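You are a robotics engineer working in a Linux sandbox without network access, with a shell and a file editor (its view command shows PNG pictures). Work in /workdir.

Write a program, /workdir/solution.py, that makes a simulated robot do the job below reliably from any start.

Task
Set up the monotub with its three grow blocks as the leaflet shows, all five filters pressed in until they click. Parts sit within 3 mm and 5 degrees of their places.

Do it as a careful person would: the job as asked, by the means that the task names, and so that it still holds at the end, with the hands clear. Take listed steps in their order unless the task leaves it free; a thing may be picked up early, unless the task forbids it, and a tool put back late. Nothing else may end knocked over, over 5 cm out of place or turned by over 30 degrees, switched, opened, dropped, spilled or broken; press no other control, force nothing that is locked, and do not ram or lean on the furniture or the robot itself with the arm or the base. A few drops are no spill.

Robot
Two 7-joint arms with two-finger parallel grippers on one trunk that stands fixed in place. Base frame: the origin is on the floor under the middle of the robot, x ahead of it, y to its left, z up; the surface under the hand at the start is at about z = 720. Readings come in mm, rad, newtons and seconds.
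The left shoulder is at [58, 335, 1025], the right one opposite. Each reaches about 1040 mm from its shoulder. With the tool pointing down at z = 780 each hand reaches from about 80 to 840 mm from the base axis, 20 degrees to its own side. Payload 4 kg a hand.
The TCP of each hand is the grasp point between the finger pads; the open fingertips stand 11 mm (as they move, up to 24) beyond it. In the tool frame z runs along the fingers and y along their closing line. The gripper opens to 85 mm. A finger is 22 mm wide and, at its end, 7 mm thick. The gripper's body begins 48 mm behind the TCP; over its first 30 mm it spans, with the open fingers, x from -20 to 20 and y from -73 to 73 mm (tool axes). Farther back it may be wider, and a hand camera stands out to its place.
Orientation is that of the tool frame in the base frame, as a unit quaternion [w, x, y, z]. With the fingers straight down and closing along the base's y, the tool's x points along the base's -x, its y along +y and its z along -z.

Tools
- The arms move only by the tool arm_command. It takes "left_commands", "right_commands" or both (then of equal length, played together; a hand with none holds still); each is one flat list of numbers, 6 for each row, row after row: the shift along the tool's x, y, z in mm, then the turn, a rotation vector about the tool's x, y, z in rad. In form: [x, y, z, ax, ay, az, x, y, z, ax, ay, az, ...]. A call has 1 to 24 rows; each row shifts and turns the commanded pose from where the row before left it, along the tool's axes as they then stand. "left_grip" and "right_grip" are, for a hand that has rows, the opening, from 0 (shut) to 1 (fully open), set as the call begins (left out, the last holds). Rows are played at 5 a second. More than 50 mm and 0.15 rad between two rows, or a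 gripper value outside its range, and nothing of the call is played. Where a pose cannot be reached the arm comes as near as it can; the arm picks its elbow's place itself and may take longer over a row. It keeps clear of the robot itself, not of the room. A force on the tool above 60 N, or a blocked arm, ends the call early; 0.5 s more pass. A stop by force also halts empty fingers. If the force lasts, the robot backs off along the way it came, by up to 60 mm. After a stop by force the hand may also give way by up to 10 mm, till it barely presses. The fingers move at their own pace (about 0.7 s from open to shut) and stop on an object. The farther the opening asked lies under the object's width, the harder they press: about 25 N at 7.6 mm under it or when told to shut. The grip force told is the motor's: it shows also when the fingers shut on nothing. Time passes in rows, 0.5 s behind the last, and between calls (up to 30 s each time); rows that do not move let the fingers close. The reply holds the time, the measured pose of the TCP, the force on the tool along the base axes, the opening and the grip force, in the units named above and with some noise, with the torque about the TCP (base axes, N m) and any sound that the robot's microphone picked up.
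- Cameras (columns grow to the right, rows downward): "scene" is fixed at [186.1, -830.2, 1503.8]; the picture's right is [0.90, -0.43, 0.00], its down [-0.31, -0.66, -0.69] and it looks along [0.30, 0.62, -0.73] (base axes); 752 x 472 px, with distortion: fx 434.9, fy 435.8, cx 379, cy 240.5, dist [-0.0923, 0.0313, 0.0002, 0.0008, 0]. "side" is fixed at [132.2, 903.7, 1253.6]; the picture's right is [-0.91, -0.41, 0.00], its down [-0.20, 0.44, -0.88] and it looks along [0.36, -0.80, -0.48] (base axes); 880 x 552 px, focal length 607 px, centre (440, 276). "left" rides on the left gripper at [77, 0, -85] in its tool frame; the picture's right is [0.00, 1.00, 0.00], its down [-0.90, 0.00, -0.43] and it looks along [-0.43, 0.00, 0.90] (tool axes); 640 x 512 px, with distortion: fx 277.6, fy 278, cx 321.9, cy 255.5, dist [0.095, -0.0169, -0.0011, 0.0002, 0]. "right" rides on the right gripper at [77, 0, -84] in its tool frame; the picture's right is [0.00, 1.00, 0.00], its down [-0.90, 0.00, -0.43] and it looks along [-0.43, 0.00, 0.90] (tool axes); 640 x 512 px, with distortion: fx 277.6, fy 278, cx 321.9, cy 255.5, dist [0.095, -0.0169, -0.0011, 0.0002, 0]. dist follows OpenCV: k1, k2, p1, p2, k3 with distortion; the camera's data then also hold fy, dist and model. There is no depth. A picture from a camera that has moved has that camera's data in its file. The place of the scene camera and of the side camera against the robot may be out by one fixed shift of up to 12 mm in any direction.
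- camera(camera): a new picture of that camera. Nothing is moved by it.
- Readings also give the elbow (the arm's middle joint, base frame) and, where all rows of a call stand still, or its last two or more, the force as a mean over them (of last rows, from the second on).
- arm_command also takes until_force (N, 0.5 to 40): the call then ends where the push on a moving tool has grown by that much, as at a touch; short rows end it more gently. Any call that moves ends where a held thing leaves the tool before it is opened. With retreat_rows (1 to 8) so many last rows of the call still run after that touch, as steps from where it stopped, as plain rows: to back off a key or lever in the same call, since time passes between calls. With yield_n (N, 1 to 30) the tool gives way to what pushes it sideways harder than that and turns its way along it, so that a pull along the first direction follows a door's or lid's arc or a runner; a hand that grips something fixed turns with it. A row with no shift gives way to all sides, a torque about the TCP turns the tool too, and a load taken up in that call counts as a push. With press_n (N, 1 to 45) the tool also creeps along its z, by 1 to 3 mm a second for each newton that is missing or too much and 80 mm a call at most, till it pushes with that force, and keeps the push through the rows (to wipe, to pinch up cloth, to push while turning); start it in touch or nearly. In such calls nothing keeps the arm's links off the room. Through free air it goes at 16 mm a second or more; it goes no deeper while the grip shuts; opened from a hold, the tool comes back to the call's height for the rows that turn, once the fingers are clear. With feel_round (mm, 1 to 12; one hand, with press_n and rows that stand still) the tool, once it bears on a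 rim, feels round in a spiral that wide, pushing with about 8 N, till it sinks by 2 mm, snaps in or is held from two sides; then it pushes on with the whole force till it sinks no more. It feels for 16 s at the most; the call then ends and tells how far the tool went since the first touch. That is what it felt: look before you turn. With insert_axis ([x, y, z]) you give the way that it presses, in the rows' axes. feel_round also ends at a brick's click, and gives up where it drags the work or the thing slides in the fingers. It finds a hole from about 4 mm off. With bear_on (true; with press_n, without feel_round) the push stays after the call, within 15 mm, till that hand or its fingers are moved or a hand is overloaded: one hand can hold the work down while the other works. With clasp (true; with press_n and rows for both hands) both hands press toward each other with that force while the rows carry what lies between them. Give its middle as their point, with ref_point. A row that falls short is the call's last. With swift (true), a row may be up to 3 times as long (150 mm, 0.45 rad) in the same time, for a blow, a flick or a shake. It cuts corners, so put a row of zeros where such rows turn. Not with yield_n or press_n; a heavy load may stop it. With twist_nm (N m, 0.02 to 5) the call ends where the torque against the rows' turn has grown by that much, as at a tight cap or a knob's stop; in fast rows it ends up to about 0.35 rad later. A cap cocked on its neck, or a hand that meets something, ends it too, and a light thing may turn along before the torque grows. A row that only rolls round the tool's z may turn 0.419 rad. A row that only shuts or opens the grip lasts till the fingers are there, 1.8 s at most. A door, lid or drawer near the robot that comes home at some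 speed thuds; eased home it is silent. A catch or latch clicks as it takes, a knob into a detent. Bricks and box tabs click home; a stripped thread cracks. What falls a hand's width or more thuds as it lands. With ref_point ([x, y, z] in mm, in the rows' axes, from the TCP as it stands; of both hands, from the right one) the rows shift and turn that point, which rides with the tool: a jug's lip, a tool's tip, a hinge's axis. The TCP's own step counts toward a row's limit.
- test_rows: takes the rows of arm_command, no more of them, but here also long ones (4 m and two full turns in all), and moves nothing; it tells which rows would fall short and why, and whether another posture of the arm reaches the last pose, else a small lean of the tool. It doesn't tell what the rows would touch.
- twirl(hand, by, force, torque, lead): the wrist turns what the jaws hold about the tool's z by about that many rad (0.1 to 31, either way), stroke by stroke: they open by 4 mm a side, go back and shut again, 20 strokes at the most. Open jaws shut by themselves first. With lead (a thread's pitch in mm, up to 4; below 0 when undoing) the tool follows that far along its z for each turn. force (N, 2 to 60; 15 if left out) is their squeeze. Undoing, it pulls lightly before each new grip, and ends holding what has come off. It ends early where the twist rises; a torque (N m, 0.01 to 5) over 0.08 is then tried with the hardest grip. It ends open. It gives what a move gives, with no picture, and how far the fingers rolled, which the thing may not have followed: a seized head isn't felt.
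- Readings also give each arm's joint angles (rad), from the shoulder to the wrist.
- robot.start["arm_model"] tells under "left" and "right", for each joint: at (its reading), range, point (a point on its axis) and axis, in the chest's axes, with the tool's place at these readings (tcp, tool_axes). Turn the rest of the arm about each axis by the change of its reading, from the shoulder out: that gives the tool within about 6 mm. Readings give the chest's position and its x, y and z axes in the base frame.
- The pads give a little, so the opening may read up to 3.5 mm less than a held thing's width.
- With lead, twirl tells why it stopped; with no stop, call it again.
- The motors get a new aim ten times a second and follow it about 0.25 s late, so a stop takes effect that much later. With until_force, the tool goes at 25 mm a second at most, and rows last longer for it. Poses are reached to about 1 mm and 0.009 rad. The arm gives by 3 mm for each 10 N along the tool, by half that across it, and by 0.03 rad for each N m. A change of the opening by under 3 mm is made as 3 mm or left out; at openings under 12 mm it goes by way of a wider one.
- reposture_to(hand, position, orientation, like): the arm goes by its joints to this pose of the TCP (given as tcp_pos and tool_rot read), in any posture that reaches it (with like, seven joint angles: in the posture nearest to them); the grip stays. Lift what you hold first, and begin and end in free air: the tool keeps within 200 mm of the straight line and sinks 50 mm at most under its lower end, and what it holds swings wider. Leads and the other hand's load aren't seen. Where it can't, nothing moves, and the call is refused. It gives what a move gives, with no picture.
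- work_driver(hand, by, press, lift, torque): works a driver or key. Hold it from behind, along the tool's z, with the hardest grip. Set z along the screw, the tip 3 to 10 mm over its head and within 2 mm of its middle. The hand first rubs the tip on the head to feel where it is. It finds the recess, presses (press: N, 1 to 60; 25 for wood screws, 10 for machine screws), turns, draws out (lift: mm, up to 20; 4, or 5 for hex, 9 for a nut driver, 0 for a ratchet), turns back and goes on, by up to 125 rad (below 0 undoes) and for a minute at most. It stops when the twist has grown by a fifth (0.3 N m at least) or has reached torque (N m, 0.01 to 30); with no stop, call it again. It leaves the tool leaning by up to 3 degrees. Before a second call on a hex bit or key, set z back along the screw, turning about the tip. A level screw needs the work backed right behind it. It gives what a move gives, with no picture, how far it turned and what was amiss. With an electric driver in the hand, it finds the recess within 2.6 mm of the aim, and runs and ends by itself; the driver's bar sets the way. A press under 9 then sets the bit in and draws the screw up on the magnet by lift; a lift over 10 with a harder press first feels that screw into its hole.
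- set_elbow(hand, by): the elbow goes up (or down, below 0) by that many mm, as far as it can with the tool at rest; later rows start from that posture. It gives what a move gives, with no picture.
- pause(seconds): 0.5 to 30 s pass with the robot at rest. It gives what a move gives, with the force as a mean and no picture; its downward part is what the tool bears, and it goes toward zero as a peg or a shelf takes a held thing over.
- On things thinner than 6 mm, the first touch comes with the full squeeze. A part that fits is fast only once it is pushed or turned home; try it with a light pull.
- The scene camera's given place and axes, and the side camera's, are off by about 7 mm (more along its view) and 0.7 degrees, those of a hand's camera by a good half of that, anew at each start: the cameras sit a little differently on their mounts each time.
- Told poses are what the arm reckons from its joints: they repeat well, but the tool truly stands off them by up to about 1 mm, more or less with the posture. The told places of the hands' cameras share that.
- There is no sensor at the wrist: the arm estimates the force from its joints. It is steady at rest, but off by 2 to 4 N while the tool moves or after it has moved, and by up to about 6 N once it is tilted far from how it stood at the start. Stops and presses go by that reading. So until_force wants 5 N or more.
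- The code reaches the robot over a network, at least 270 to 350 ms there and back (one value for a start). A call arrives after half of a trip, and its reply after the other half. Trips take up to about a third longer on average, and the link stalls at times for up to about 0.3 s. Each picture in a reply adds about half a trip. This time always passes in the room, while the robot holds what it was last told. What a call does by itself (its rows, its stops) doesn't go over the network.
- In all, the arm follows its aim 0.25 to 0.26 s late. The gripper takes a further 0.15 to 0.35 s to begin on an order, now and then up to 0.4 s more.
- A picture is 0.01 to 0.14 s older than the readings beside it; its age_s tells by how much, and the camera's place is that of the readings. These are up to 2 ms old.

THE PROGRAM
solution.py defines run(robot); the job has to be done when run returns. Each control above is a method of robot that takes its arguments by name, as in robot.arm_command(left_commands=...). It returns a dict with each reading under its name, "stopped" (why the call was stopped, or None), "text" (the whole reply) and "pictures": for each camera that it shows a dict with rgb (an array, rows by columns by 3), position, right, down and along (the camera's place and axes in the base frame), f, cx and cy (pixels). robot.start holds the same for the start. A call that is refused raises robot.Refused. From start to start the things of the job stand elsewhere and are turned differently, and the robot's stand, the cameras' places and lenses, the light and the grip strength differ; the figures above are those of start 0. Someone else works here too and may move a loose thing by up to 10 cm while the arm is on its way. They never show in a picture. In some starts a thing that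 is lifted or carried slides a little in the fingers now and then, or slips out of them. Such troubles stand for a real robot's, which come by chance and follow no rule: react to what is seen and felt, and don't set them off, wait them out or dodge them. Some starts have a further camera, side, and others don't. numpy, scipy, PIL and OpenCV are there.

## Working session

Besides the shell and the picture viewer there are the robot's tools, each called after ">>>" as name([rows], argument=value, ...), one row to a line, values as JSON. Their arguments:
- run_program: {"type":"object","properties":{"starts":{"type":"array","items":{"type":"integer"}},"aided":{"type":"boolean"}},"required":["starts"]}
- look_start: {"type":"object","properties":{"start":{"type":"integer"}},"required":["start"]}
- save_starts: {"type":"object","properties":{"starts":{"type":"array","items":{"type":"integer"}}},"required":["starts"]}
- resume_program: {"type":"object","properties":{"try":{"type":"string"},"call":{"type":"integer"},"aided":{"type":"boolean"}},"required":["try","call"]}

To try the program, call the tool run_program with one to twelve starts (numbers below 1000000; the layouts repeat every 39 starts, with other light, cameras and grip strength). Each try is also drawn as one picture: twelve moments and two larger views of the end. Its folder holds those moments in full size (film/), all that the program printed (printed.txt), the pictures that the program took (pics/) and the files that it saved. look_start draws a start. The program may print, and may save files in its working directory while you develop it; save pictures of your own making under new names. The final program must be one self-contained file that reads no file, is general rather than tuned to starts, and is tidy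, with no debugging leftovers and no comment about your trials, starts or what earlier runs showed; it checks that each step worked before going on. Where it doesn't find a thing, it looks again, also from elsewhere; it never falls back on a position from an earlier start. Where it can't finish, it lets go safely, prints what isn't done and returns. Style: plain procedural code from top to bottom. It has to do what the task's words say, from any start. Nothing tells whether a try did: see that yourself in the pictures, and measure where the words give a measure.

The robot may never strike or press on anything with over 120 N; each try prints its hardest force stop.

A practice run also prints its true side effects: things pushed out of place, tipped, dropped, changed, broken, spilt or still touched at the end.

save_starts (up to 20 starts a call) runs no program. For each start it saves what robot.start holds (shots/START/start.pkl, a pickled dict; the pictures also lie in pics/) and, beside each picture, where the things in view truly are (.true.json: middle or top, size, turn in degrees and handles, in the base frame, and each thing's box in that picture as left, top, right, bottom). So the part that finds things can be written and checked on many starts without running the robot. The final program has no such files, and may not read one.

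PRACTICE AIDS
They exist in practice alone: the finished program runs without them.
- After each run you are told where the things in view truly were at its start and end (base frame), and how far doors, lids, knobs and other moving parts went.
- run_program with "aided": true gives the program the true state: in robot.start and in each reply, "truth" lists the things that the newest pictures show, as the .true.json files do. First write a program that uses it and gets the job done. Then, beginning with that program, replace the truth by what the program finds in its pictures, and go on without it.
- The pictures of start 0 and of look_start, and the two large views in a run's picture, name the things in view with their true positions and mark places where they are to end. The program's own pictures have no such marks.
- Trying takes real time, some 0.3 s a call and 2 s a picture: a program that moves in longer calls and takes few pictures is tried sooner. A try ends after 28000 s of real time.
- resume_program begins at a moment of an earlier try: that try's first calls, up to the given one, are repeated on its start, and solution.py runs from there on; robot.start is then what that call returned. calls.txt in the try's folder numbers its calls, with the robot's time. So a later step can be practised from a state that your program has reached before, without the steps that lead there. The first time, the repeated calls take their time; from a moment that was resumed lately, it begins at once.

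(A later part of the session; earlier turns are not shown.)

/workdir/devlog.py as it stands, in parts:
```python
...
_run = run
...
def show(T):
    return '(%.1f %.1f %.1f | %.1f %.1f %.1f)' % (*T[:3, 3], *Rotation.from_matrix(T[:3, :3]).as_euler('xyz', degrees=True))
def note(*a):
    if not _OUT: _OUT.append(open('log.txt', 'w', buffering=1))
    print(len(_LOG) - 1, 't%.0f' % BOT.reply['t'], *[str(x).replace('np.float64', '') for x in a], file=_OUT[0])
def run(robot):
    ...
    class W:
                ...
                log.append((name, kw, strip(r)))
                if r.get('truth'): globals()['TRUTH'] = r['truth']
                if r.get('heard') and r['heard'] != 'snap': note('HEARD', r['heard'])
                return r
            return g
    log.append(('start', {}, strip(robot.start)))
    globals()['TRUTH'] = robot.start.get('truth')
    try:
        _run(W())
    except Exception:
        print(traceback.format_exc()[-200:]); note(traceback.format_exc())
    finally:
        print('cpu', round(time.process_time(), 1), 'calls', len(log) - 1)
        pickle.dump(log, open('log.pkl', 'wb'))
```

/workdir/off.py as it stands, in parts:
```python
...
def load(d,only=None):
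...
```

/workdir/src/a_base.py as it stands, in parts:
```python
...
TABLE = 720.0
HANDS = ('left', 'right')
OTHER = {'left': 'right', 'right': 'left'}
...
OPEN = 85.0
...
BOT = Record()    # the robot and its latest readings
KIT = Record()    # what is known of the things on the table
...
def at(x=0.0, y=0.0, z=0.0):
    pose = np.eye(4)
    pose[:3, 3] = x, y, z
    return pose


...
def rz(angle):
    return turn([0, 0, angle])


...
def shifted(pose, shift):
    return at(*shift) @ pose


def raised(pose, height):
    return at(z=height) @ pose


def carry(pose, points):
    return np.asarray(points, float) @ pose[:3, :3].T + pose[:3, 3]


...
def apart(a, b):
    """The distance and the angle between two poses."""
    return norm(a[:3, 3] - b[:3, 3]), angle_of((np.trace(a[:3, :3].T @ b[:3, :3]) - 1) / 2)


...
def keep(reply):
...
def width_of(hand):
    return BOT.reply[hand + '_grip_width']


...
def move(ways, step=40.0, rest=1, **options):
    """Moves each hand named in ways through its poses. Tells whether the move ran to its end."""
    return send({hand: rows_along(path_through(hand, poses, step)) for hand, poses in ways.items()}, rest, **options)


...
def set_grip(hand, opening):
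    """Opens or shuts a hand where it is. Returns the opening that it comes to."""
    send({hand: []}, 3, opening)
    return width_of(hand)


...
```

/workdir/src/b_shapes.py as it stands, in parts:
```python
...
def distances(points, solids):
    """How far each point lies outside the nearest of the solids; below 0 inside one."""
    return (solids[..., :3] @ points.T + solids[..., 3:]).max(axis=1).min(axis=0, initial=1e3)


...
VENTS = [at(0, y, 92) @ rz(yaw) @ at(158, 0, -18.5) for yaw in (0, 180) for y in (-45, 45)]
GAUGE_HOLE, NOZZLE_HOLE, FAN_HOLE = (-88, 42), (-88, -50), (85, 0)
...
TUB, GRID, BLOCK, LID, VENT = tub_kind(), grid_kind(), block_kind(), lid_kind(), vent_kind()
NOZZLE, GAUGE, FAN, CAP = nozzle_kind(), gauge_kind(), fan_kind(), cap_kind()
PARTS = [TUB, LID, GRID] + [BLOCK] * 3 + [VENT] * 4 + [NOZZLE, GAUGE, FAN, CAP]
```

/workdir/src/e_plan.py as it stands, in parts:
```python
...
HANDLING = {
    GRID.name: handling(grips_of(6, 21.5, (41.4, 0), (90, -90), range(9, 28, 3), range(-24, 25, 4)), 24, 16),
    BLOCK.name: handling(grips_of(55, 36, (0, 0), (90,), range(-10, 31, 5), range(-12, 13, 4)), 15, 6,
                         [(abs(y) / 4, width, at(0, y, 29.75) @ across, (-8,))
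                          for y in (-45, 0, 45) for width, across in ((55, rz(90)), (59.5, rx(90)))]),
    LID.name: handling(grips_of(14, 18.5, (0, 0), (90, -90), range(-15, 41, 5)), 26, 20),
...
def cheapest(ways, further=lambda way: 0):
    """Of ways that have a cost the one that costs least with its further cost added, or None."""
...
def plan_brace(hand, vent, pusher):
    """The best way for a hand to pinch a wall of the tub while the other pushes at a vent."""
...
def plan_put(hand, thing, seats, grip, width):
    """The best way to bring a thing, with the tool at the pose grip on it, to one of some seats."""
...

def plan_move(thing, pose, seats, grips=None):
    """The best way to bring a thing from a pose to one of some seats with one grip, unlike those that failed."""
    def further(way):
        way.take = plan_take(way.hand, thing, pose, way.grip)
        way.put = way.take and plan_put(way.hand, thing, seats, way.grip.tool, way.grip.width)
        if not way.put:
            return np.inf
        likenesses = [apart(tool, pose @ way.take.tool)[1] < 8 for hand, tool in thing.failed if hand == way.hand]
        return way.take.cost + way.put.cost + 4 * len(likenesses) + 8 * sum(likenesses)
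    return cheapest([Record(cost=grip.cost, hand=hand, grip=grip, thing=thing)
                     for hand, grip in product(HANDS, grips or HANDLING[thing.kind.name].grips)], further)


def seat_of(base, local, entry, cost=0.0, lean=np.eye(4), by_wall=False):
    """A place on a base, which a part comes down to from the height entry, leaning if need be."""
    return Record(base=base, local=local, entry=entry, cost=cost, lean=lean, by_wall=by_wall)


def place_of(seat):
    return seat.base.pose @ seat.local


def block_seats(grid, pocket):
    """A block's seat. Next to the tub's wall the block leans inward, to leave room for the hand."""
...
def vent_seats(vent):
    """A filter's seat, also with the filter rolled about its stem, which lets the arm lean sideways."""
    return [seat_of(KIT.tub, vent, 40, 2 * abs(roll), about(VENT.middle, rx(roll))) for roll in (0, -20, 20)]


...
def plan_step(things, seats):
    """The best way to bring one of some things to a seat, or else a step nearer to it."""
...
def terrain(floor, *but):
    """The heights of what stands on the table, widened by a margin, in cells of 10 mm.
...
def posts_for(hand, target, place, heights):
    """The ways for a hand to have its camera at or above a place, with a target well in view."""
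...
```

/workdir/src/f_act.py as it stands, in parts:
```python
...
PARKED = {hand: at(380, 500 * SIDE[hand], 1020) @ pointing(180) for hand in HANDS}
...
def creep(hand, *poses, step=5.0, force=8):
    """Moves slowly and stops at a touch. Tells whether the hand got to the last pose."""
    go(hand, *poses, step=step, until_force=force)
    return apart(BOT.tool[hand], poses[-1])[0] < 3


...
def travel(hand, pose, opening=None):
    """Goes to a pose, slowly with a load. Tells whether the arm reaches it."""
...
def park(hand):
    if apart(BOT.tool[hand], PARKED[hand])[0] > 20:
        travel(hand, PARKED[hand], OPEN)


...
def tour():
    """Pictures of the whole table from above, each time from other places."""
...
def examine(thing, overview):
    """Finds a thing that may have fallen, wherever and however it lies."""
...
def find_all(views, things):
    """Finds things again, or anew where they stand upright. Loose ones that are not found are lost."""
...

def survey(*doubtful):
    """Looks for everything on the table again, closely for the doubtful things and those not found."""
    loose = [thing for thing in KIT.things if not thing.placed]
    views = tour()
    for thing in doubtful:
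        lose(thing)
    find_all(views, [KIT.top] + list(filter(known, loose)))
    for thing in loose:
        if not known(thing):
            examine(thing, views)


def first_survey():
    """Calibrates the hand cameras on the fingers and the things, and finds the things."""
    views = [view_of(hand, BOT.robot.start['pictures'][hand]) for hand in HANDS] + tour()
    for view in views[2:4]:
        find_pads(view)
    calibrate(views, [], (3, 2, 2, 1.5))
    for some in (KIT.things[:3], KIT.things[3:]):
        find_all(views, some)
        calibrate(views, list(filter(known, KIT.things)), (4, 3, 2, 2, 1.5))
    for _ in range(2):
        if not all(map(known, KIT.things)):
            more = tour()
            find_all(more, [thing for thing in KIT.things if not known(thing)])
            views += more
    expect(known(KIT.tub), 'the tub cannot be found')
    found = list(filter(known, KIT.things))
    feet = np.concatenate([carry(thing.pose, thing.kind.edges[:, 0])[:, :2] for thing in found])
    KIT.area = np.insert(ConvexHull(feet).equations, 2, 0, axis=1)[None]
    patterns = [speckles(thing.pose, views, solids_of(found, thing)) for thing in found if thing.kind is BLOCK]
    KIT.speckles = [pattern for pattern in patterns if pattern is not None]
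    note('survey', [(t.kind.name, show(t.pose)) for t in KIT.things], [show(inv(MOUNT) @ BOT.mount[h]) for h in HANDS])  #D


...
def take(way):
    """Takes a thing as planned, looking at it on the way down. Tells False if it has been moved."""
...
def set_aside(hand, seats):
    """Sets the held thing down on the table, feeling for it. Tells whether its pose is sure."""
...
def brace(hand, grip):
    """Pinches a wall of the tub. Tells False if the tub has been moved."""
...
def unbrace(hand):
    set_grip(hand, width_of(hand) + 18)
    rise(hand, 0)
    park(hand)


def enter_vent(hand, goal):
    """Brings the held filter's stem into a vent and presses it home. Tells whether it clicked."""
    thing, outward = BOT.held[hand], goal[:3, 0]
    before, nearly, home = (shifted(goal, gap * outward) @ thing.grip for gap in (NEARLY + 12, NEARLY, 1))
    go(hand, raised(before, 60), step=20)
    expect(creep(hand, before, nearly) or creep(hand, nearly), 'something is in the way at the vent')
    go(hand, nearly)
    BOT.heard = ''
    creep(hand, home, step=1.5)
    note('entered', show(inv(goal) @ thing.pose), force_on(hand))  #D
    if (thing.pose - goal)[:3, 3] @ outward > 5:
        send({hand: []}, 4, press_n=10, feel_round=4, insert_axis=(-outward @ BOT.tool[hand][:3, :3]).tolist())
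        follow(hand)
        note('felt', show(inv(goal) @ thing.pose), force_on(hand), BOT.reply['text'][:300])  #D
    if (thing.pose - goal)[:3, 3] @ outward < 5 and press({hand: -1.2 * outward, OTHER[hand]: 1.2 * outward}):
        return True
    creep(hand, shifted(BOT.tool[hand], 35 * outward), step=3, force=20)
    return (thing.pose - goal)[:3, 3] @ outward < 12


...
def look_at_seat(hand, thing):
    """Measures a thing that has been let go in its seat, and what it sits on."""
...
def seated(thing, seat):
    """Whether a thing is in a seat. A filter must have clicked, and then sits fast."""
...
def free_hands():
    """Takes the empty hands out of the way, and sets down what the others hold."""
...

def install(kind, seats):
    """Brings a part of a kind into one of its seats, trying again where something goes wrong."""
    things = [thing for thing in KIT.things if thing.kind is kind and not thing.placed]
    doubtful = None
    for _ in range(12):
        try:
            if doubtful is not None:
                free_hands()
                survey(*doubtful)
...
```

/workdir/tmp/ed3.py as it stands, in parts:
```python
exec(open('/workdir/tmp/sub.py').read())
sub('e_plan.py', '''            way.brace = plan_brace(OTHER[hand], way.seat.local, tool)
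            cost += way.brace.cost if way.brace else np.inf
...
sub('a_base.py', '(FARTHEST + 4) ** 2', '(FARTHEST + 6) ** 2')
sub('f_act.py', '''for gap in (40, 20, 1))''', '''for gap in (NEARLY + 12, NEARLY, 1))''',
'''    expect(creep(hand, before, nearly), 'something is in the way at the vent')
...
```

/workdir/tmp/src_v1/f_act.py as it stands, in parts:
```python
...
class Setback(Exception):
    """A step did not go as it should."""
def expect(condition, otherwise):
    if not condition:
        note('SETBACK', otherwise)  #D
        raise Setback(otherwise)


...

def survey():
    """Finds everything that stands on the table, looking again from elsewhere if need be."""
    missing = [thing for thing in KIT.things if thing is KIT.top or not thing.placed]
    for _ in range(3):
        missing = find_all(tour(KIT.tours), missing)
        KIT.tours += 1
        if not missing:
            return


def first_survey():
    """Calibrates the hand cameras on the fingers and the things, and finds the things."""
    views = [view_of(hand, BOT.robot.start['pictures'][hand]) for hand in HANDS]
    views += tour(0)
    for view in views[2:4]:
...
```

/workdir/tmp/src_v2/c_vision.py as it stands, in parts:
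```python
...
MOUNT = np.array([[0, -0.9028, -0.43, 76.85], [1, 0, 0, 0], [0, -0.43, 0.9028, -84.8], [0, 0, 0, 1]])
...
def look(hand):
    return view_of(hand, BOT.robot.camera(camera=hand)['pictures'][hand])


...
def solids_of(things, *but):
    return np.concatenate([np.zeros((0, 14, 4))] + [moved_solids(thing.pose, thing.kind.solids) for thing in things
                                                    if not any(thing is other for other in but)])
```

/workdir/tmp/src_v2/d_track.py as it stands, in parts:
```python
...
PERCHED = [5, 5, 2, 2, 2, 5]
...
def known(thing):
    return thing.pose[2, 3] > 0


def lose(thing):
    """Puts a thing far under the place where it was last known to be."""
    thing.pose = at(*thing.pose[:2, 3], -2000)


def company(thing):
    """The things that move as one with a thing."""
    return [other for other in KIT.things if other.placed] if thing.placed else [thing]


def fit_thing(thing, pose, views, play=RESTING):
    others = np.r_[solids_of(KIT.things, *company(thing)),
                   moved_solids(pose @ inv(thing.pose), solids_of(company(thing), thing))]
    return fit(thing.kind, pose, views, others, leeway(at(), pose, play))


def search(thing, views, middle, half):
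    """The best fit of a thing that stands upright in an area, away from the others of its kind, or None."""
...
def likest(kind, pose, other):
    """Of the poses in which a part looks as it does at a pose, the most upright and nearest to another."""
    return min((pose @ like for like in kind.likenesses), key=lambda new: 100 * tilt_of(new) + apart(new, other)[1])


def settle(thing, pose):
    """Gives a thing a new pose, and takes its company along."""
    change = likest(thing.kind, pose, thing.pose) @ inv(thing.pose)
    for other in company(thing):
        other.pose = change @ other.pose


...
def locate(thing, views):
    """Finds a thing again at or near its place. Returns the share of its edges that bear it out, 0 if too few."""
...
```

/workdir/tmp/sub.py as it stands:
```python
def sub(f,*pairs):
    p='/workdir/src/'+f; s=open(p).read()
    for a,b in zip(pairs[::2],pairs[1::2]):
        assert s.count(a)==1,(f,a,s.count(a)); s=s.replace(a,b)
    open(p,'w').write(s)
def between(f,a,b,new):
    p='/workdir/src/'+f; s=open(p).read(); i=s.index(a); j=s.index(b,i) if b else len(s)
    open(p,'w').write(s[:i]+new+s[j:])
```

```bash
cd /workdir; cat > tmp/ed4.py <<'E'
exec(open('/workdir/tmp/sub.py').read())
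sub('e_plan.py', '''def plan_move(''', '''def plan_pull(thing, seats):
    """A way to pull the tub a little nearer, if a vent is almost out of reach and nothing lies in the way, or None."""
    shift = -30 * place_of(seats[0])[:3, 0]
    loose = np.concatenate([carry(other.pose, other.kind.edges[:, 0]) for other in KIT.things if not other.placed])
    if shift[0] > -20 or distances(loose - shift, solids_of([KIT.tub])).min() < 20:
        return None
    for hand, grip in product(HANDS, HANDLING[VENT.name].grips):
        put = plan_put(hand, thing, seats, grip.tool, grip.width)
        if put and put.cost < 18:
            return None
    braces = {hand: plan_brace(hand, seats[0].local, PARKED[OTHER[hand]]) for hand in HANDS}
    return cheapest(Record(cost=way.cost, hand=hand, tool=way.tool, shift=shift) for hand, way in braces.items() if way)


def plan_move(''')
sub('d_track.py', '''def company(thing):''', '''def loose_ones(*kinds):
    """The things that are not yet placed; with kinds, those of them that are known and of these kinds."""
    loose = [thing for thing in KIT.things if not thing.placed]
    return [thing for thing in loose if known(thing) and any(thing.kind is kind for kind in kinds)] if kinds else loose


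def company(thing):''')
sub('e_plan.py', '''for other in KIT.things if not other.placed])
    if shift[0]''', '''for other in loose_ones()])
    if shift[0]''')
between('f_act.py', 'def survey(', 'def first_survey(', '''def survey():
    """Looks for everything on the table again, closely for the things that are in doubt or not found."""
    views = tour()
    for thing in loose_ones():
        if thing.doubtful:
            lose(thing)
    find_all(views, [KIT.top] + list(filter(known, loose_ones())))
    for thing in loose_ones():
        if not known(thing):
            examine(thing, views)
        thing.doubtful = False


''')
sub('f_act.py', '''def enter_vent(''', '''def pull_tub(way):
    """Pulls the tub along the table by one of its walls."""
    note('PULL', way.hand, way.shift.round())  #D
    park(OTHER[way.hand])
    if brace(way.hand, way.tool):
        KIT.pulled, before = True, BOT.tool[way.hand]
        creep(way.hand, shifted(before, way.shift), step=2, force=25)
        settle(KIT.tub, shifted(KIT.tub.pose, (BOT.tool[way.hand] - before)[:3, 3] * (1, 1, 0)))
        expect(locate(KIT.tub, [look(way.hand)]), 'the tub is not where it was pulled')
        unbrace(way.hand)


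def enter_vent(''')
s=open('/workdir/src/f_act.py').read()
i=s.index('def install(')
s=s[:i]+'''def sitter(kind, seats):
    """The part of a kind that is in one of some seats, and from now on counts as placed, or None."""
    for thing, seat in product(KIT.things, seats):
        if thing.kind is kind and seated(thing, seat):
            thing.pose, thing.placed = likest(kind, thing.pose, place_of(seat)), True
            return thing
    return None


def bring(kind, seats):
    """Brings a part of a kind into one of some seats, or does what is needed before that."""
    things = loose_ones(kind)
    pull = things and kind is VENT and not KIT.pulled and plan_pull(things[0], seats)
    if pull:
        pull_tub(pull)
        return
    way = plan_step(things, seats)
    expect(way, f'no {kind.name} is found that can be brought to its place')
    hand, thing, tool = way.hand, way.thing, way.thing.pose @ way.take.tool
    try:
        if not take(way):
            return
        if way.put.seat.base is KIT.table:
            thing.doubtful = not set_aside(hand, [way.put.seat])
            return
        (push_in if kind is VENT else put_in)(hand, seats)
        look_at_seat(hand, thing)
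    except Setback:
        thing.doubtful = True
        thing.failed += [(hand, tool)] if known(thing) else []
        raise


def install(kind, seats):
    """Sees to it that a part of a kind is in one of some seats, trying again where something goes wrong."""
    upset = False
    for _ in range(12):
        try:
            if upset or any(thing.doubtful for thing in loose_ones()):
                free_hands()
                survey()
            upset = False
            if not sitter(kind, seats):
                bring(kind, seats)
            if sitter(kind, seats):
                return sitter(kind, seats)
        except Setback as setback:
            print(f'Looking again, as {setback}.')
            upset = True
    raise Setback(f'the {kind.name} could not be put in its place')


def blocks_stay():
    """Looks into the tub. Tells whether its blocks are still in their seats; those that are not count as loose."""
    target, heights = carry(KIT.tub.pose, (0, 0, 70)), terrain(130)
    post = cheapest(post for hand in HANDS for post in posts_for(hand, target, target + (-40, 0, 280), heights))
    if post:
        park(OTHER[post.hand])
        travel(post.hand, post.tool, OPEN)
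        view = look(post.hand)
        locate(KIT.tub, [view])
        for block in [thing for thing in KIT.things if thing.kind is BLOCK]:
            result = fit_thing(block, block.pose, [view], PERCHED)
            distance, angle = apart(block.pose, result.pose)
            note('CHECK', show(inv(block.pose) @ result.pose), round(result.share, 2), result.count)  #D
            block.doubtful = result.share < BLOCK.sure - 0.15 or distance > 5 or angle > 4
            block.placed = not block.doubtful
    return all(thing.placed for thing in KIT.things if thing.kind is BLOCK)


def fill_tub():
    """The steps before the lid. The first block nudges the grid, so it goes where the grid is off toward."""
    grid = install(GRID, [seat_of(KIT.tub, at(z=4), 135)])
    side = 1 if (inv(KIT.tub.pose) @ grid.pose)[0, 3] > 0 else -1
    for x in (82.5 * side, -82.5 * side, 0):
        install(BLOCK, block_seats(grid, at(x, 0, 12)))
    for vent in sorted(VENTS, key=lambda vent: -(KIT.tub.pose @ vent)[0, 3]):
        install(VENT, vent_seats(vent))


def assemble():
    """The steps of the leaflet, in its order."""
    fill_tub()
    if not blocks_stay():
        fill_tub()
    KIT.top = install(LID, [seat_of(KIT.tub, at(z=120) @ rz(yaw), 18) for yaw in (0, 180)])
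    install(NOZZLE, [seat_of(KIT.top, at(*NOZZLE_HOLE, 5), 22)])
    install(GAUGE, [seat_of(KIT.top, at(*GAUGE_HOLE, 6), 22)])
    fan = install(FAN, [seat_of(KIT.top, at(*FAN_HOLE, 14), 18)])
    install(CAP, [seat_of(fan, at(z=18), 16)])


def clear_away():
    """Leaves the hands empty and out of the way. A thing that finds no room is set down where it is."""
    try:
        free_hands()
    except Setback:
        for hand in HANDS:
            if BOT.held[hand]:
                move({hand: [raised(BOT.tool[hand], TABLE - BOT.tool[hand][2, 3])]}, step=5, until_force=6)
                set_grip(hand, width_of(hand) + 16)
                move({hand: [raised(BOT.tool[hand], 120)]})


def begin(robot):
    BOT.robot, BOT.tool, BOT.heard = robot, {}, ''
    BOT.gain = {hand: np.ones(3) for hand in HANDS}
    BOT.mount = {hand: MOUNT for hand in HANDS}
    BOT.held = {hand: None for hand in HANDS}
    keep(robot.start)
    KIT.things = [Record(kind=kind, pose=at(550, 0, -2000), placed=kind is TUB, clicked=False, doubtful=False,
                         examined=False, failed=[]) for kind in PARTS]
    KIT.tub = KIT.top = KIT.things[0]
    KIT.table = Record(pose=at(z=TABLE))
    KIT.area, KIT.tours, KIT.pulled = np.array([[(1, 0, 0, -900)]]), 0, False


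def run(robot):
    begin(robot)
    try:
        first_survey()
        assemble()
    except Setback as setback:
        print(f'Stopping, as {setback}.')
    clear_away()
    undone = [thing.kind.name for thing in loose_ones()]
    print('Not in place: ' + ', '.join(undone) + '.' if undone else 'The monotub is set up.')
'''
open('/workdir/src/f_act.py','w').write(s)
s=open('/workdir/devlog.py').read()
s=s.replace("        _run(W())\n","        _run(W())\n        if robot.start.get('truth'):\n            for c in ('scene', 'side'):\n                try: W().camera(camera=c)\n                except robot.Refused: pass\n")
open('/workdir/devlog.py','w').write(s)
E
python3 tmp/ed4.py; ./build.sh; cat tmp/sub.py; python3 - <<'E'
import pickle
log=pickle.load(open('/workdir/runs/017_start14/log.pkl','rb'))
print(log[0][2]['truth'][:4])
E
```

```text
1951 solution.py
def sub(f,*pairs):
    p='/workdir/src/'+f; s=open(p).read()
    for a,b in zip(pairs[::2],pairs[1::2]):
        assert s.count(a)==1,(f,a,s.count(a)); s=s.replace(a,b)
    open(p,'w').write(s)
def between(f,a,b,new):
    p='/workdir/src/'+f; s=open(p).read(); i=s.index(a); j=s.index(b,i) if b else len(s)
    open(p,'w').write(s[:i]+new+s[j:])
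[{'name': 'monotub', 'centre': [530.0, 33.0, 785.0], 'size': [290.0, 200.0, 130.0], 'yaw': 34.0, 'tilt': 0, 'foot_top_z': [720.0, 850.0]}, {'name': 'drain grid', 'centre': [776.0, 402.0, 740.0], 'size': [276.0, 186.0, 40.0], 'yaw': 163.0, 'tilt': 0, 'foot_top_z': [720.0, 760.0]}, {'name': 'grow block', 'centre': [460.0, 599.0, 750.0], 'size': [55.0, 130.0, 60.0], 'yaw': 69.0, 'tilt': 0, 'foot_top_z': [720.0, 780.0]}, {'name': 'grow block', 'centre': [500.0, 438.0, 750.0], 'size': [55.0, 130.0, 60.0], 'yaw': -76.0, 'tilt': 0, 'foot_top_z': [720.0, 780.0]}]
```

```bash
cd /workdir; cat > tmp/judge.py <<'E'
"""final errors from the last truth of each part in an aided run, and a digest of the log"""
import sys,re,glob,pickle,numpy as np
def rot(a): a=np.radians(a); return np.array([[np.cos(a),np.sin(a)],[-np.sin(a),np.cos(a)]])
def errors(T):
    def one(n): return [t for t in T if t['name']==n]
    if not one('monotub'): return 'no tub'
    tub=one('monotub')[0]; out=[]
    def loc(t,b): return rot(b['yaw'])@(np.array(t['centre'][:2])-b['centre'][:2])
    def rep(tag,t,b,spots,z,per=180):
        p=loc(t,b); e=min(np.linalg.norm(p-s) for s in np.array(spots,float)); a=abs((t['yaw']-b['yaw']+per/2)%per-per/2) if per else 0
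        dz=t['centre'][2]-z
        out.append('%s%.1f'%(tag,e)+('/a%.0f'%a if a>2 else '')+('/z%+.0f'%dz if abs(dz)>1 else '')+('!!' if e>3 or a>5 or abs(dz)>2 else ''))
    for t in one('drain grid'): rep('G',t,tub,[(0,0)],744)
    for t in one('grow block'): rep('B',t,tub,[(0,0),(82.5,0),(-82.5,0)],762)
    for t in one('vent filter'): rep('V',t,tub,[(x,y) for x in(-158,158) for y in(-45,45)],812,0)
    for lid in one('monotub lid'):
        rep('L',lid,tub,[(0,0)],860)
        for t in one('mist nozzle'): rep('N',t,lid,[(-88,-50),(88,50)],867,0)
        for t in one('humidity gauge'): rep('H',t,lid,[(-88,42),(88,-42)],859,0)
        for t in one('air fan'): rep('F',t,lid,[(85,0),(-85,0)],866,90)
        for t in one('fan filter'): rep('C',t,lid,[(85,0),(-85,0)],881,0)
    return ' '.join(out)+('' if len(out)==13 else ' (%d)'%len(out))
for d in sorted(sum([glob.glob(a) for a in sys.argv[1:]],[]),key=lambda d:int(d.split('start')[-1])):
    L=open(d+'/log.txt').read().split('\n')
    takes=sum(' take ' in l for l in L); 
    ev=[l.split()[0]+':'+' '.join(l.split()[2:])[:50] for l in L if re.search('SETBACK|felt|Traceback|Error|UNFLIP|SHORT|PULL|REFUSED',l)]
    st=[l for l in L if ' stopped ' in l and 'left the tool' not in l]
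    log=pickle.load(open(d+'/log.pkl','rb')); T={}
    for nm,kw,r in log[-2:]:
        if kw.get('camera') in('scene','side'):
            for t in r.get('truth') or []: T[(t['name'],tuple(t['centre']))]=t
    print(d[5:],'takes',takes,'rises',sum(' search ' in l and int(l.split()[0])>14 for l in L),'stops',len(st),'|',errors(list(T.values())) if T else '')
    if ev: print('     ',ev[:14])
E
```

```text
(no output)
```

>>> run_program(starts=[15,18,21,20,28,1,2,10,12,36], aided=true)

```text
start 15: the program ran to its end; ended at 860 s after 431 calls; force stops 0; side effects: none; picture: runs/021_start15/film.png
truly, at the start (base frame, mm): monotub middle [454.0, -75.0, 785.0], turned -102.0 degrees; drain grid middle [682.0, 282.0, 740.0], turned -115.0 degrees; grow block middle [400.0, 496.0, 750.0], turned 118.0 degrees; grow block middle [439.0, 305.0, 750.0], turned -9.0 degrees; grow block middle [343.0, 215.0, 750.0], turned -180.0 degrees; monotub lid middle [644.0, -426.0, 740.0], turned -90.0 degrees; humidity gauge middle [347.0, -592.0, 733.0], turned 171.0 degrees; mist nozzle middle [406.0, -490.0, 742.0], turned 135.0 degrees; air fan middle [450.0, -390.0, 732.0], turned -83.0 degrees; vent filter middle [480.0, 125.0, 738.0], turned -48.0 degrees; vent filter middle [442.0, 196.0, 738.0], turned -1.0 degrees; vent filter middle [383.0, -288.0, 738.0], turned -46.0 degrees; vent filter middle [476.0, -302.0, 738.0], turned -46.0 degrees; fan filter middle [347.0, -379.0, 729.0], turned 148.0 degrees
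truly, at the end (base frame, mm): monotub middle [456.0, -72.0, 785.0], turned -102.0 degrees; drain grid middle [457.0, -71.0, 744.0], turned -102.0 degrees; grow block middle [456.0, -72.0, 762.0], turned 78.0 degrees; grow block middle [473.0, 8.0, 762.0], turned -102.0 degrees; grow block middle [439.0, -152.0, 762.0], turned -102.0 degrees; monotub lid middle [456.0, -71.0, 860.0], turned -102.0 degrees; humidity gauge middle [515.0, 6.0, 859.0], turned -124.0 degrees; mist nozzle middle [425.0, 25.0, 867.0], turned 80.0 degrees; air fan middle [438.0, -154.0, 866.0], turned -12.0 degrees; vent filter middle [532.0, 74.0, 812.0], turned 168.0 degrees; vent filter middle [444.0, 92.0, 812.0], turned 168.0 degrees; vent filter middle [379.0, -217.0, 812.0], turned 168.0 degrees; vent filter middle [467.0, -235.0, 812.0], turned 161.0 degrees; fan filter middle [438.0, -154.0, 881.0], turned -136.0 degrees
The monotub is set up.
cpu 82.3 calls 431

start 18: the program ran to its end; ended at 890 s after 438 calls; force stops 0; side effects: none; picture: runs/021_start18/film.png
truly, at the start (base frame, mm): monotub middle [479.0, -22.0, 785.0], turned -105.0 degrees; drain grid middle [739.0, 356.0, 740.0], turned -16.0 degrees; grow block middle [317.0, 503.0, 750.0], turned -176.0 degrees; grow block middle [380.0, 316.0, 750.0], turned 48.0 degrees; grow block middle [747.0, 42.0, 750.0], turned 152.0 degrees; monotub lid middle [589.0, -387.0, 740.0], turned -93.0 degrees; humidity gauge middle [392.0, -572.0, 733.0], turned 2.0 degrees; mist nozzle middle [426.0, -367.0, 742.0], turned -119.0 degrees; air fan middle [294.0, -378.0, 732.0], turned 19.0 degrees; vent filter middle [307.0, 142.0, 738.0], turned -39.0 degrees; vent filter middle [403.0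, 189.0, 738.0], turned -27.0 degrees; vent filter middle [316.0, -280.0, 738.0], turned -9.0 degrees; vent filter middle [431.0, -283.0, 738.0], turned -45.0 degrees; fan filter middle [299.0, -508.0, 729.0], turned 158.0 degrees
truly, at the end (base frame, mm): monotub middle [481.0, -21.0, 785.0], turned -105.0 degrees; drain grid middle [480.0, -21.0, 744.0], turned -104.0 degrees; grow block middle [480.0, -21.0, 762.0], turned 76.0 degrees; grow block middle [501.0, 59.0, 762.0], turned 76.0 degrees; grow block middle [460.0, -99.0, 762.0], turned 76.0 degrees; monotub lid middle [481.0, -21.0, 860.0], turned -105.0 degrees; humidity gauge middle [545.0, 53.0, 859.0], turned -132.0 degrees; mist nozzle middle [456.0, 77.0, 867.0], turned 134.0 degrees; air fan middle [460.0, -103.0, 866.0], turned 75.0 degrees; vent filter middle [477.0, 144.0, 812.0], turned -13.0 degrees; vent filter middle [564.0, 121.0, 812.0], turned -13.0 degrees; vent filter middle [397.0, -162.0, 812.0], turned 164.0 degrees; vent filter middle [485.0, -185.0, 812.0], turned 165.0 degrees; fan filter middle [460.0, -103.0, 881.0], turned -127.0 degrees
The monotub is set up.
cpu 90.2 calls 438

start 21: the program ran to its end; ended at 944 s after 466 calls; force stops 0; side effects: none; picture: runs/021_start21/film.png
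truly, at the start (base frame, mm): monotub middle [550.0, -150.0, 785.0], turned -90.0 degrees; drain grid middle [925.0, 90.0, 740.0], turned -61.0 degrees; grow block middle [493.0, 401.0, 750.0], turned -22.0 degrees; grow block middle [500.0, 269.0, 750.0], turned -99.0 degrees; grow block middle [601.0, 172.0, 750.0], turned -94.0 degrees; monotub lid middle [734.0, -505.0, 740.0], turned -91.0 degrees; humidity gauge middle [754.0, -216.0, 733.0], turned 92.0 degrees; mist nozzle middle [525.0, -334.0, 742.0], turned 147.0 degrees; air fan middle [491.0, -699.0, 732.0], turned -158.0 degrees; vent filter middle [588.0, 27.0, 738.0], turned -24.0 degrees; vent filter middle [685.0, 64.0, 738.0], turned -10.0 degrees; vent filter middle [443.0, -363.0, 738.0], turned -49.0 degrees; vent filter middle [545.0, -422.0, 738.0], turned -51.0 degrees; fan filter middle [577.0, -684.0, 729.0], turned -14.0 degrees
truly, at the end (base frame, mm): monotub middle [547.0, -150.0, 785.0], turned -90.0 degrees; drain grid middle [547.0, -149.0, 744.0], turned -90.0 degrees; grow block middle [547.0, -150.0, 762.0], turned -90.0 degrees; grow block middle [547.0, -232.0, 762.0], turned -90.0 degrees; grow block middle [548.0, -65.0, 762.0], turned -91.0 degrees; monotub lid middle [547.0, -150.0, 860.0], turned -91.0 degrees; humidity gauge middle [590.0, -62.0, 859.0], turned 168.0 degrees; mist nozzle middle [497.0, -62.0, 867.0], turned 146.0 degrees; air fan middle [546.0, -234.0, 866.0], turned -1.0 degrees; vent filter middle [503.0, 8.0, 812.0], turned 179.0 degrees; vent filter middle [593.0, 8.0, 812.0], turned 180.0 degrees; vent filter middle [502.0, -308.0, 812.0], turned 178.0 degrees; vent filter middle [592.0, -308.0, 812.0], turned 12.0 degrees; fan filter middle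 [546.0, -234.0, 881.0], turned -166.0 degrees
The monotub is set up.
cpu 78.7 calls 466

start 20: the program ran to its end; ended at 911 s after 440 calls; force stops 0; side effects: none; picture: runs/021_start20/film.png
truly, at the start (base frame, mm): monotub middle [603.0, 134.0, 785.0], turned 1.0 degrees; drain grid middle [788.0, 432.0, 740.0], turned 84.0 degrees; grow block middle [603.0, 629.0, 750.0], turned -89.0 degrees; grow block middle [510.0, 518.0, 750.0], turned 127.0 degrees; grow block middle [545.0, 383.0, 750.0], turned 95.0 degrees; monotub lid middle [731.0, -321.0, 740.0], turned -94.0 degrees; humidity gauge middle [466.0, -96.0, 733.0], turned -43.0 degrees; mist nozzle middle [459.0, -407.0, 742.0], turned -124.0 degrees; air fan middle [543.0, -478.0, 732.0], turned 11.0 degrees; vent filter middle [505.0, 303.0, 738.0], turned -35.0 degrees; vent filter middle [607.0, 293.0, 738.0], turned -45.0 degrees; vent filter middle [507.0, -221.0, 738.0], turned -55.0 degrees; vent filter middle [565.0, -154.0, 738.0], turned -59.0 degrees; fan filter middle [551.0, -298.0, 729.0], turned 109.0 degrees
truly, at the end (base frame, mm): monotub middle [575.0, 137.0, 785.0], turned 2.0 degrees; drain grid middle [576.0, 136.0, 744.0], turned 2.0 degrees; grow block middle [575.0, 136.0, 762.0], turned -178.0 degrees; grow block middle [657.0, 140.0, 762.0], turned 2.0 degrees; grow block middle [492.0, 134.0, 762.0], turned 2.0 degrees; monotub lid middle [575.0, 138.0, 860.0], turned 2.0 degrees; humidity gauge middle [487.0, 177.0, 859.0], turned -54.0 degrees; mist nozzle middle [489.0, 85.0, 867.0], turned 120.0 degrees; air fan middle [660.0, 141.0, 866.0], turned 91.0 degrees; vent filter middle [731.0, 187.0, 812.0], turned -88.0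 degrees; vent filter middle [734.0, 97.0, 812.0], turned 92.0 degrees; vent filter middle [416.0, 176.0, 812.0], turned -88.0 degrees; vent filter middle [419.0, 86.0, 812.0], turned -88.0 degrees; fan filter middle [660.0, 141.0, 881.0], turned 81.0 degrees
The monotub is set up.
cpu 77.1 calls 440

start 28: the program ran to its end; ended at 893 s after 455 calls; force stops 0; side effects: none; picture: runs/021_start28/film.png
truly, at the start (base frame, mm): monotub middle [563.0, 6.0, 785.0], turned -118.0 degrees; drain grid middle [907.0, 263.0, 740.0], turned -15.0 degrees; grow block middle [504.0, 549.0, 750.0], turned -62.0 degrees; grow block middle [505.0, 406.0, 750.0], turned -90.0 degrees; grow block middle [495.0, 323.0, 750.0], turned 101.0 degrees; monotub lid middle [739.0, -346.0, 740.0], turned -90.0 degrees; humidity gauge middle [566.0, -346.0, 733.0], turned 51.0 degrees; mist nozzle middle [422.0, -289.0, 742.0], turned 53.0 degrees; air fan middle [582.0, -498.0, 732.0], turned -17.0 degrees; vent filter middle [507.0, 227.0, 738.0], turned -2.0 degrees; vent filter middle [577.0, 212.0, 738.0], turned -31.0 degrees; vent filter middle [500.0, -264.0, 738.0], turned -55.0 degrees; vent filter middle [577.0, -258.0, 738.0], turned -50.0 degrees; fan filter middle [472.0, -377.0, 729.0], turned -75.0 degrees
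truly, at the end (base frame, mm): monotub middle [563.0, 6.0, 785.0], turned -118.0 degrees; drain grid middle [563.0, 7.0, 744.0], turned -118.0 degrees; grow block middle [562.0, 5.0, 762.0], turned -117.0 degrees; grow block middle [601.0, 78.0, 762.0], turned -118.0 degrees; grow block middle [525.0, -68.0, 762.0], turned 63.0 degrees; monotub lid middle [564.0, 5.0, 860.0], turned -118.0 degrees; humidity gauge middle [642.0, 63.0, 859.0], turned 25.0 degrees; mist nozzle middle [560.0, 107.0, 867.0], turned -167.0 degrees; air fan middle [525.0, -70.0, 866.0], turned 63.0 degrees; vent filter middle [596.0, 167.0, 812.0], turned -27.0 degrees; vent filter middle [676.0, 125.0, 812.0], turned -27.0 degrees; vent filter middle [529.0, -154.0, 812.0], turned -27.0 degrees; vent filter middle [450.0, -113.0, 812.0], turned -27.0 degrees; fan filter middle [525.0, -70.0, 881.0], turned 3.0 degrees
The monotub is set up.
cpu 79.0 calls 455

start 1: the program ran to its end; ended at 1052 s after 497 calls; force stops 0; side effects: none; picture: runs/021_start1/film.png
truly, at the start (base frame, mm): monotub middle [450.0, -100.0, 785.0], turned -90.0 degrees; drain grid middle [779.0, 31.0, 740.0], turned -84.0 degrees; grow block middle [401.0, 495.0, 750.0], turned -104.0 degrees; grow block middle [673.0, 344.0, 750.0], turned -93.0 degrees; grow block middle [651.0, 470.0, 750.0], turned -119.0 degrees; monotub lid middle [626.0, -465.0, 740.0], turned -88.0 degrees; humidity gauge middle [661.0, -181.0, 733.0], turned 91.0 degrees; mist nozzle middle [374.0, -613.0, 742.0], turned -33.0 degrees; air fan middle [447.0, -712.0, 732.0], turned -120.0 degrees; vent filter middle [402.0, 123.0, 738.0], turned -42.0 degrees; vent filter middle [521.0, 90.0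, 738.0], turned -12.0 degrees; vent filter middle [368.0, -366.0, 738.0], turned -20.0 degrees; vent filter middle [480.0, -326.0, 738.0], turned -37.0 degrees; fan filter middle [437.0, -481.0, 729.0], turned -168.0 degrees; leaflet middle [880.0, -408.0, 853.0], turned -88.0 degrees
truly, at the end (base frame, mm): monotub middle [450.0, -98.0, 785.0], turned -90.0 degrees; drain grid middle [450.0, -98.0, 744.0], turned -91.0 degrees; grow block middle [449.0, -179.0, 762.0], turned -90.0 degrees; grow block middle [450.0, -14.0, 762.0], turned -91.0 degrees; grow block middle [450.0, -98.0, 762.0], turned -90.0 degrees; monotub lid middle [450.0, -98.0, 860.0], turned -90.0 degrees; humidity gauge middle [493.0, -10.0, 859.0], turned -133.0 degrees; mist nozzle middle [400.0, -10.0, 867.0], turned 175.0 degrees; air fan middle [450.0, -183.0, 866.0], turned 90.0 degrees; vent filter middle [405.0, 60.0, 812.0], turned 179.0 degrees; vent filter middle [495.0, 60.0, 812.0], turned 2.0 degrees; vent filter middle [404.0, -256.0, 812.0], turned 178.0 degrees; vent filter middle [494.0, -256.0, 812.0], turned 179.0 degrees; fan filter middle [450.0, -183.0, 881.0], turned -18.0 degrees
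Looking again, as the grow block slipped out of the fingers.
Looking again, as the grow block slipped out of the fingers.
The monotub is set up.
cpu 119.2 calls 497

start 2: the program ran to its end; ended at 982 s after 479 calls; force stops 0; side effects: none; picture: runs/021_start2/film.png
truly, at the start (base frame, mm): monotub middle [592.0, 101.0, 785.0], turned 3.0 degrees; drain grid middle [905.0, 401.0, 740.0], turned -107.0 degrees; grow block middle [532.0, 549.0, 750.0], turned -93.0 degrees; grow block middle [514.0, 689.0, 750.0], turned 86.0 degrees; grow block middle [545.0, 457.0, 750.0], turned 89.0 degrees; monotub lid middle [730.0, -213.0, 740.0], turned 95.0 degrees; humidity gauge middle [462.0, -334.0, 733.0], turned -179.0 degrees; mist nozzle middle [577.0, -484.0, 742.0], turned -159.0 degrees; air fan middle [646.0, -520.0, 732.0], turned -13.0 degrees; vent filter middle [518.0, 344.0, 738.0], turned -34.0 degrees; vent filter middle [609.0, 308.0, 738.0], turned -1.0 degrees; vent filter middle [495.0, -106.0, 738.0], turned -60.0 degrees; vent filter middle [558.0, -177.0, 738.0], turned -54.0 degrees; fan filter middle [536.0, -290.0, 729.0], turned 80.0 degrees
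truly, at the end (base frame, mm): monotub middle [565.0, 108.0, 785.0], turned 4.0 degrees; drain grid middle [566.0, 107.0, 744.0], turned -176.0 degrees; grow block middle [483.0, 103.0, 762.0], turned -177.0 degrees; grow block middle [565.0, 106.0, 762.0], turned 4.0 degrees; grow block middle [649.0, 113.0, 762.0], turned 4.0 degrees; monotub lid middle [565.0, 106.0, 860.0], turned -176.0 degrees; humidity gauge middle [655.0, 70.0, 859.0], turned 170.0 degrees; mist nozzle middle [650.0, 163.0, 867.0], turned -109.0 degrees; air fan middle [480.0, 100.0, 866.0], turned -176.0 degrees; vent filter middle [720.0, 163.0, 812.0], turned -85.0 degrees; vent filter middle [410.0, 53.0, 812.0], turned -84.0 degrees; vent filter middle [405.0, 143.0, 812.0], turned -86.0 degrees; fan filter middle [480.0, 100.0, 881.0], turned -113.0 degrees
The monotub is set up.
cpu 87.7 calls 479

start 10: the program ran to its end; ended at 873 s after 420 calls; force stops 0; side effects: none; picture: runs/021_start10/film.png
truly, at the start (base frame, mm): monotub middle [450.0, 50.0, 785.0], turned -90.0 degrees; drain grid middle [765.0, 197.0, 740.0], turned -118.0 degrees; grow block middle [396.0, 599.0, 750.0], turned -101.0 degrees; grow block middle [495.0, 464.0, 750.0], turned -92.0 degrees; grow block middle [432.0, 374.0, 750.0], turned -86.0 degrees; monotub lid middle [631.0, -288.0, 740.0], turned -88.0 degrees; humidity gauge middle [423.0, -144.0, 733.0], turned -88.0 degrees; mist nozzle middle [588.0, -526.0, 742.0], turned 13.0 degrees; air fan middle [374.0, -314.0, 732.0], turned -6.0 degrees; vent filter middle [365.0, 293.0, 738.0], turned -11.0 degrees; vent filter middle [531.0, 271.0, 738.0], turned -7.0 degrees; vent filter middle [380.0, -215.0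, 738.0], turned -45.0 degrees; vent filter middle [485.0, -193.0, 738.0], turned -22.0 degrees; fan filter middle [450.0, -271.0, 729.0], turned -86.0 degrees
truly, at the end (base frame, mm): monotub middle [451.0, 50.0, 785.0], turned -90.0 degrees; drain grid middle [451.0, 51.0, 744.0], turned -90.0 degrees; grow block middle [451.0, 50.0, 762.0], turned -91.0 degrees; grow block middle [451.0, 132.0, 762.0], turned -90.0 degrees; grow block middle [451.0, -32.0, 762.0], turned -90.0 degrees; monotub lid middle [451.0, 50.0, 860.0], turned -90.0 degrees; humidity gauge middle [493.0, 138.0, 859.0], turned -118.0 degrees; mist nozzle middle [401.0, 138.0, 867.0], turned 44.0 degrees; air fan middle [451.0, -35.0, 866.0], turned 0.0 degrees; vent filter middle [406.0, 208.0, 812.0], turned 176.0 degrees; vent filter middle [496.0, 208.0, 812.0], turned 2.0 degrees; vent filter middle [496.0, -108.0, 812.0], turned 177.0 degrees; vent filter middle [406.0, -108.0, 812.0], turned 1.0 degrees; fan filter middle [451.0, -35.0, 881.0], turned -12.0 degrees
The monotub is set up.
cpu 93.9 calls 420

start 12: the program ran to its end; ended at 811 s after 415 calls; force stops 0; side effects: none; picture: runs/021_start12/film.png
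truly, at the start (base frame, mm): monotub middle [490.0, -13.0, 785.0], turned 87.0 degrees; drain grid middle [801.0, 252.0, 740.0], turned -98.0 degrees; grow block middle [413.0, 541.0, 750.0], turned -168.0 degrees; grow block middle [458.0, 417.0, 750.0], turned -96.0 degrees; grow block middle [502.0, 318.0, 750.0], turned -84.0 degrees; monotub lid middle [689.0, -446.0, 740.0], turned -89.0 degrees; humidity gauge middle [664.0, -181.0, 733.0], turned -1.0 degrees; mist nozzle middle [477.0, -198.0, 742.0], turned 99.0 degrees; air fan middle [479.0, -532.0, 732.0], turned 57.0 degrees; vent filter middle [553.0, 185.0, 738.0], turned -37.0 degrees; vent filter middle [430.0, 201.0, 738.0], turned 6.0 degrees; vent filter middle [414.0, -224.0, 738.0], turned 7.0 degrees; vent filter middle [569.0, -254.0, 738.0], turned -54.0 degrees; fan filter middle [438.0, -339.0, 729.0], turned 79.0 degrees
truly, at the end (base frame, mm): monotub middle [490.0, -13.0, 785.0], turned 87.0 degrees; drain grid middle [490.0, -15.0, 744.0], turned -92.0 degrees; grow block middle [491.0, -13.0, 762.0], turned 87.0 degrees; grow block middle [487.0, -94.0, 762.0], turned -92.0 degrees; grow block middle [494.0, 69.0, 762.0], turned -92.0 degrees; monotub lid middle [489.0, -13.0, 860.0], turned -92.0 degrees; humidity gauge middle [536.0, 73.0, 859.0], turned 106.0 degrees; mist nozzle middle [443.0, 77.0, 867.0], turned 98.0 degrees; air fan middle [486.0, -98.0, 866.0], turned 178.0 degrees; vent filter middle [542.0, 142.0, 812.0], turned 177.0 degrees; vent filter middle [453.0, 147.0, 812.0], turned -2.0 degrees; vent filter middle [438.0, -169.0, 812.0], turned 177.0 degrees; vent filter middle [527.0, -173.0, 812.0], turned -2.0 degrees; fan filter middle [486.0,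 -98.0, 881.0], turned -178.0 degrees
The monotub is set up.
cpu 85.3 calls 415

start 36: the program ran to its end; ended at 1239 s after 572 calls; force stops 0; side effects: none; picture: runs/021_start36/film.png
truly, at the start (base frame, mm): monotub middle [589.0, -111.0, 785.0], turned 163.0 degrees; drain grid middle [889.0, 154.0, 740.0], turned -2.0 degrees; grow block middle [492.0, 461.0, 750.0], turned 25.0 degrees; grow block middle [489.0, 303.0, 750.0], turned -108.0 degrees; grow block middle [666.0, 427.0, 750.0], turned -87.0 degrees; monotub lid middle [755.0, -451.0, 740.0], turned -98.0 degrees; humidity gauge middle [534.0, -429.0, 733.0], turned -175.0 degrees; mist nozzle middle [502.0, -525.0, 742.0], turned -23.0 degrees; air fan middle [585.0, -661.0, 732.0], turned -99.0 degrees; vent filter middle [642.0, 148.0, 738.0], turned -34.0 degrees; vent filter middle [506.0, 169.0, 738.0], turned 3.0 degrees; vent filter middle [443.0, -374.0, 738.0], turned -44.0 degrees; vent filter middle [536.0, -356.0, 738.0], turned -43.0 degrees; fan filter middle [520.0, -289.0, 729.0], turned -176.0 degrees
truly, at the end (base frame, mm): monotub middle [589.0, -117.0, 785.0], turned 162.0 degrees; drain grid middle [589.0, -120.0, 744.0], turned -18.0 degrees; grow block middle [589.0, -118.0, 762.0], turned -19.0 degrees; grow block middle [510.0, -95.0, 762.0], turned 163.0 degrees; grow block middle [665.0, -144.0, 762.0], turned 162.0 degrees; monotub lid middle [589.0, -118.0, 860.0], turned -18.0 degrees; humidity gauge middle [518.0, -51.0, 859.0], turned -149.0 degrees; mist nozzle middle [489.0, -139.0, 867.0], turned -100.0 degrees; air fan middle [669.0, -144.0, 866.0], turned -18.0 degrees; vent filter middle [453.0, -25.0, 812.0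], turned 93.0 degrees; vent filter middle [725.0, -210.0, 812.0], turned 71.0 degrees; vent filter middle [425.0, -111.0, 812.0], turned -106.0 degrees; vent filter middle [753.0, -124.0, 812.0], turned 72.0 degrees; fan filter middle [669.0, -144.0, 881.0], turned -166.0 degrees
Looking again, as the fingers missed the grow block.
Looking again, as something is in the way at the vent.
Looking again, as the fan slipped out of the fingers.
The monotub is set up.
cpu 139.8 calls 572
```

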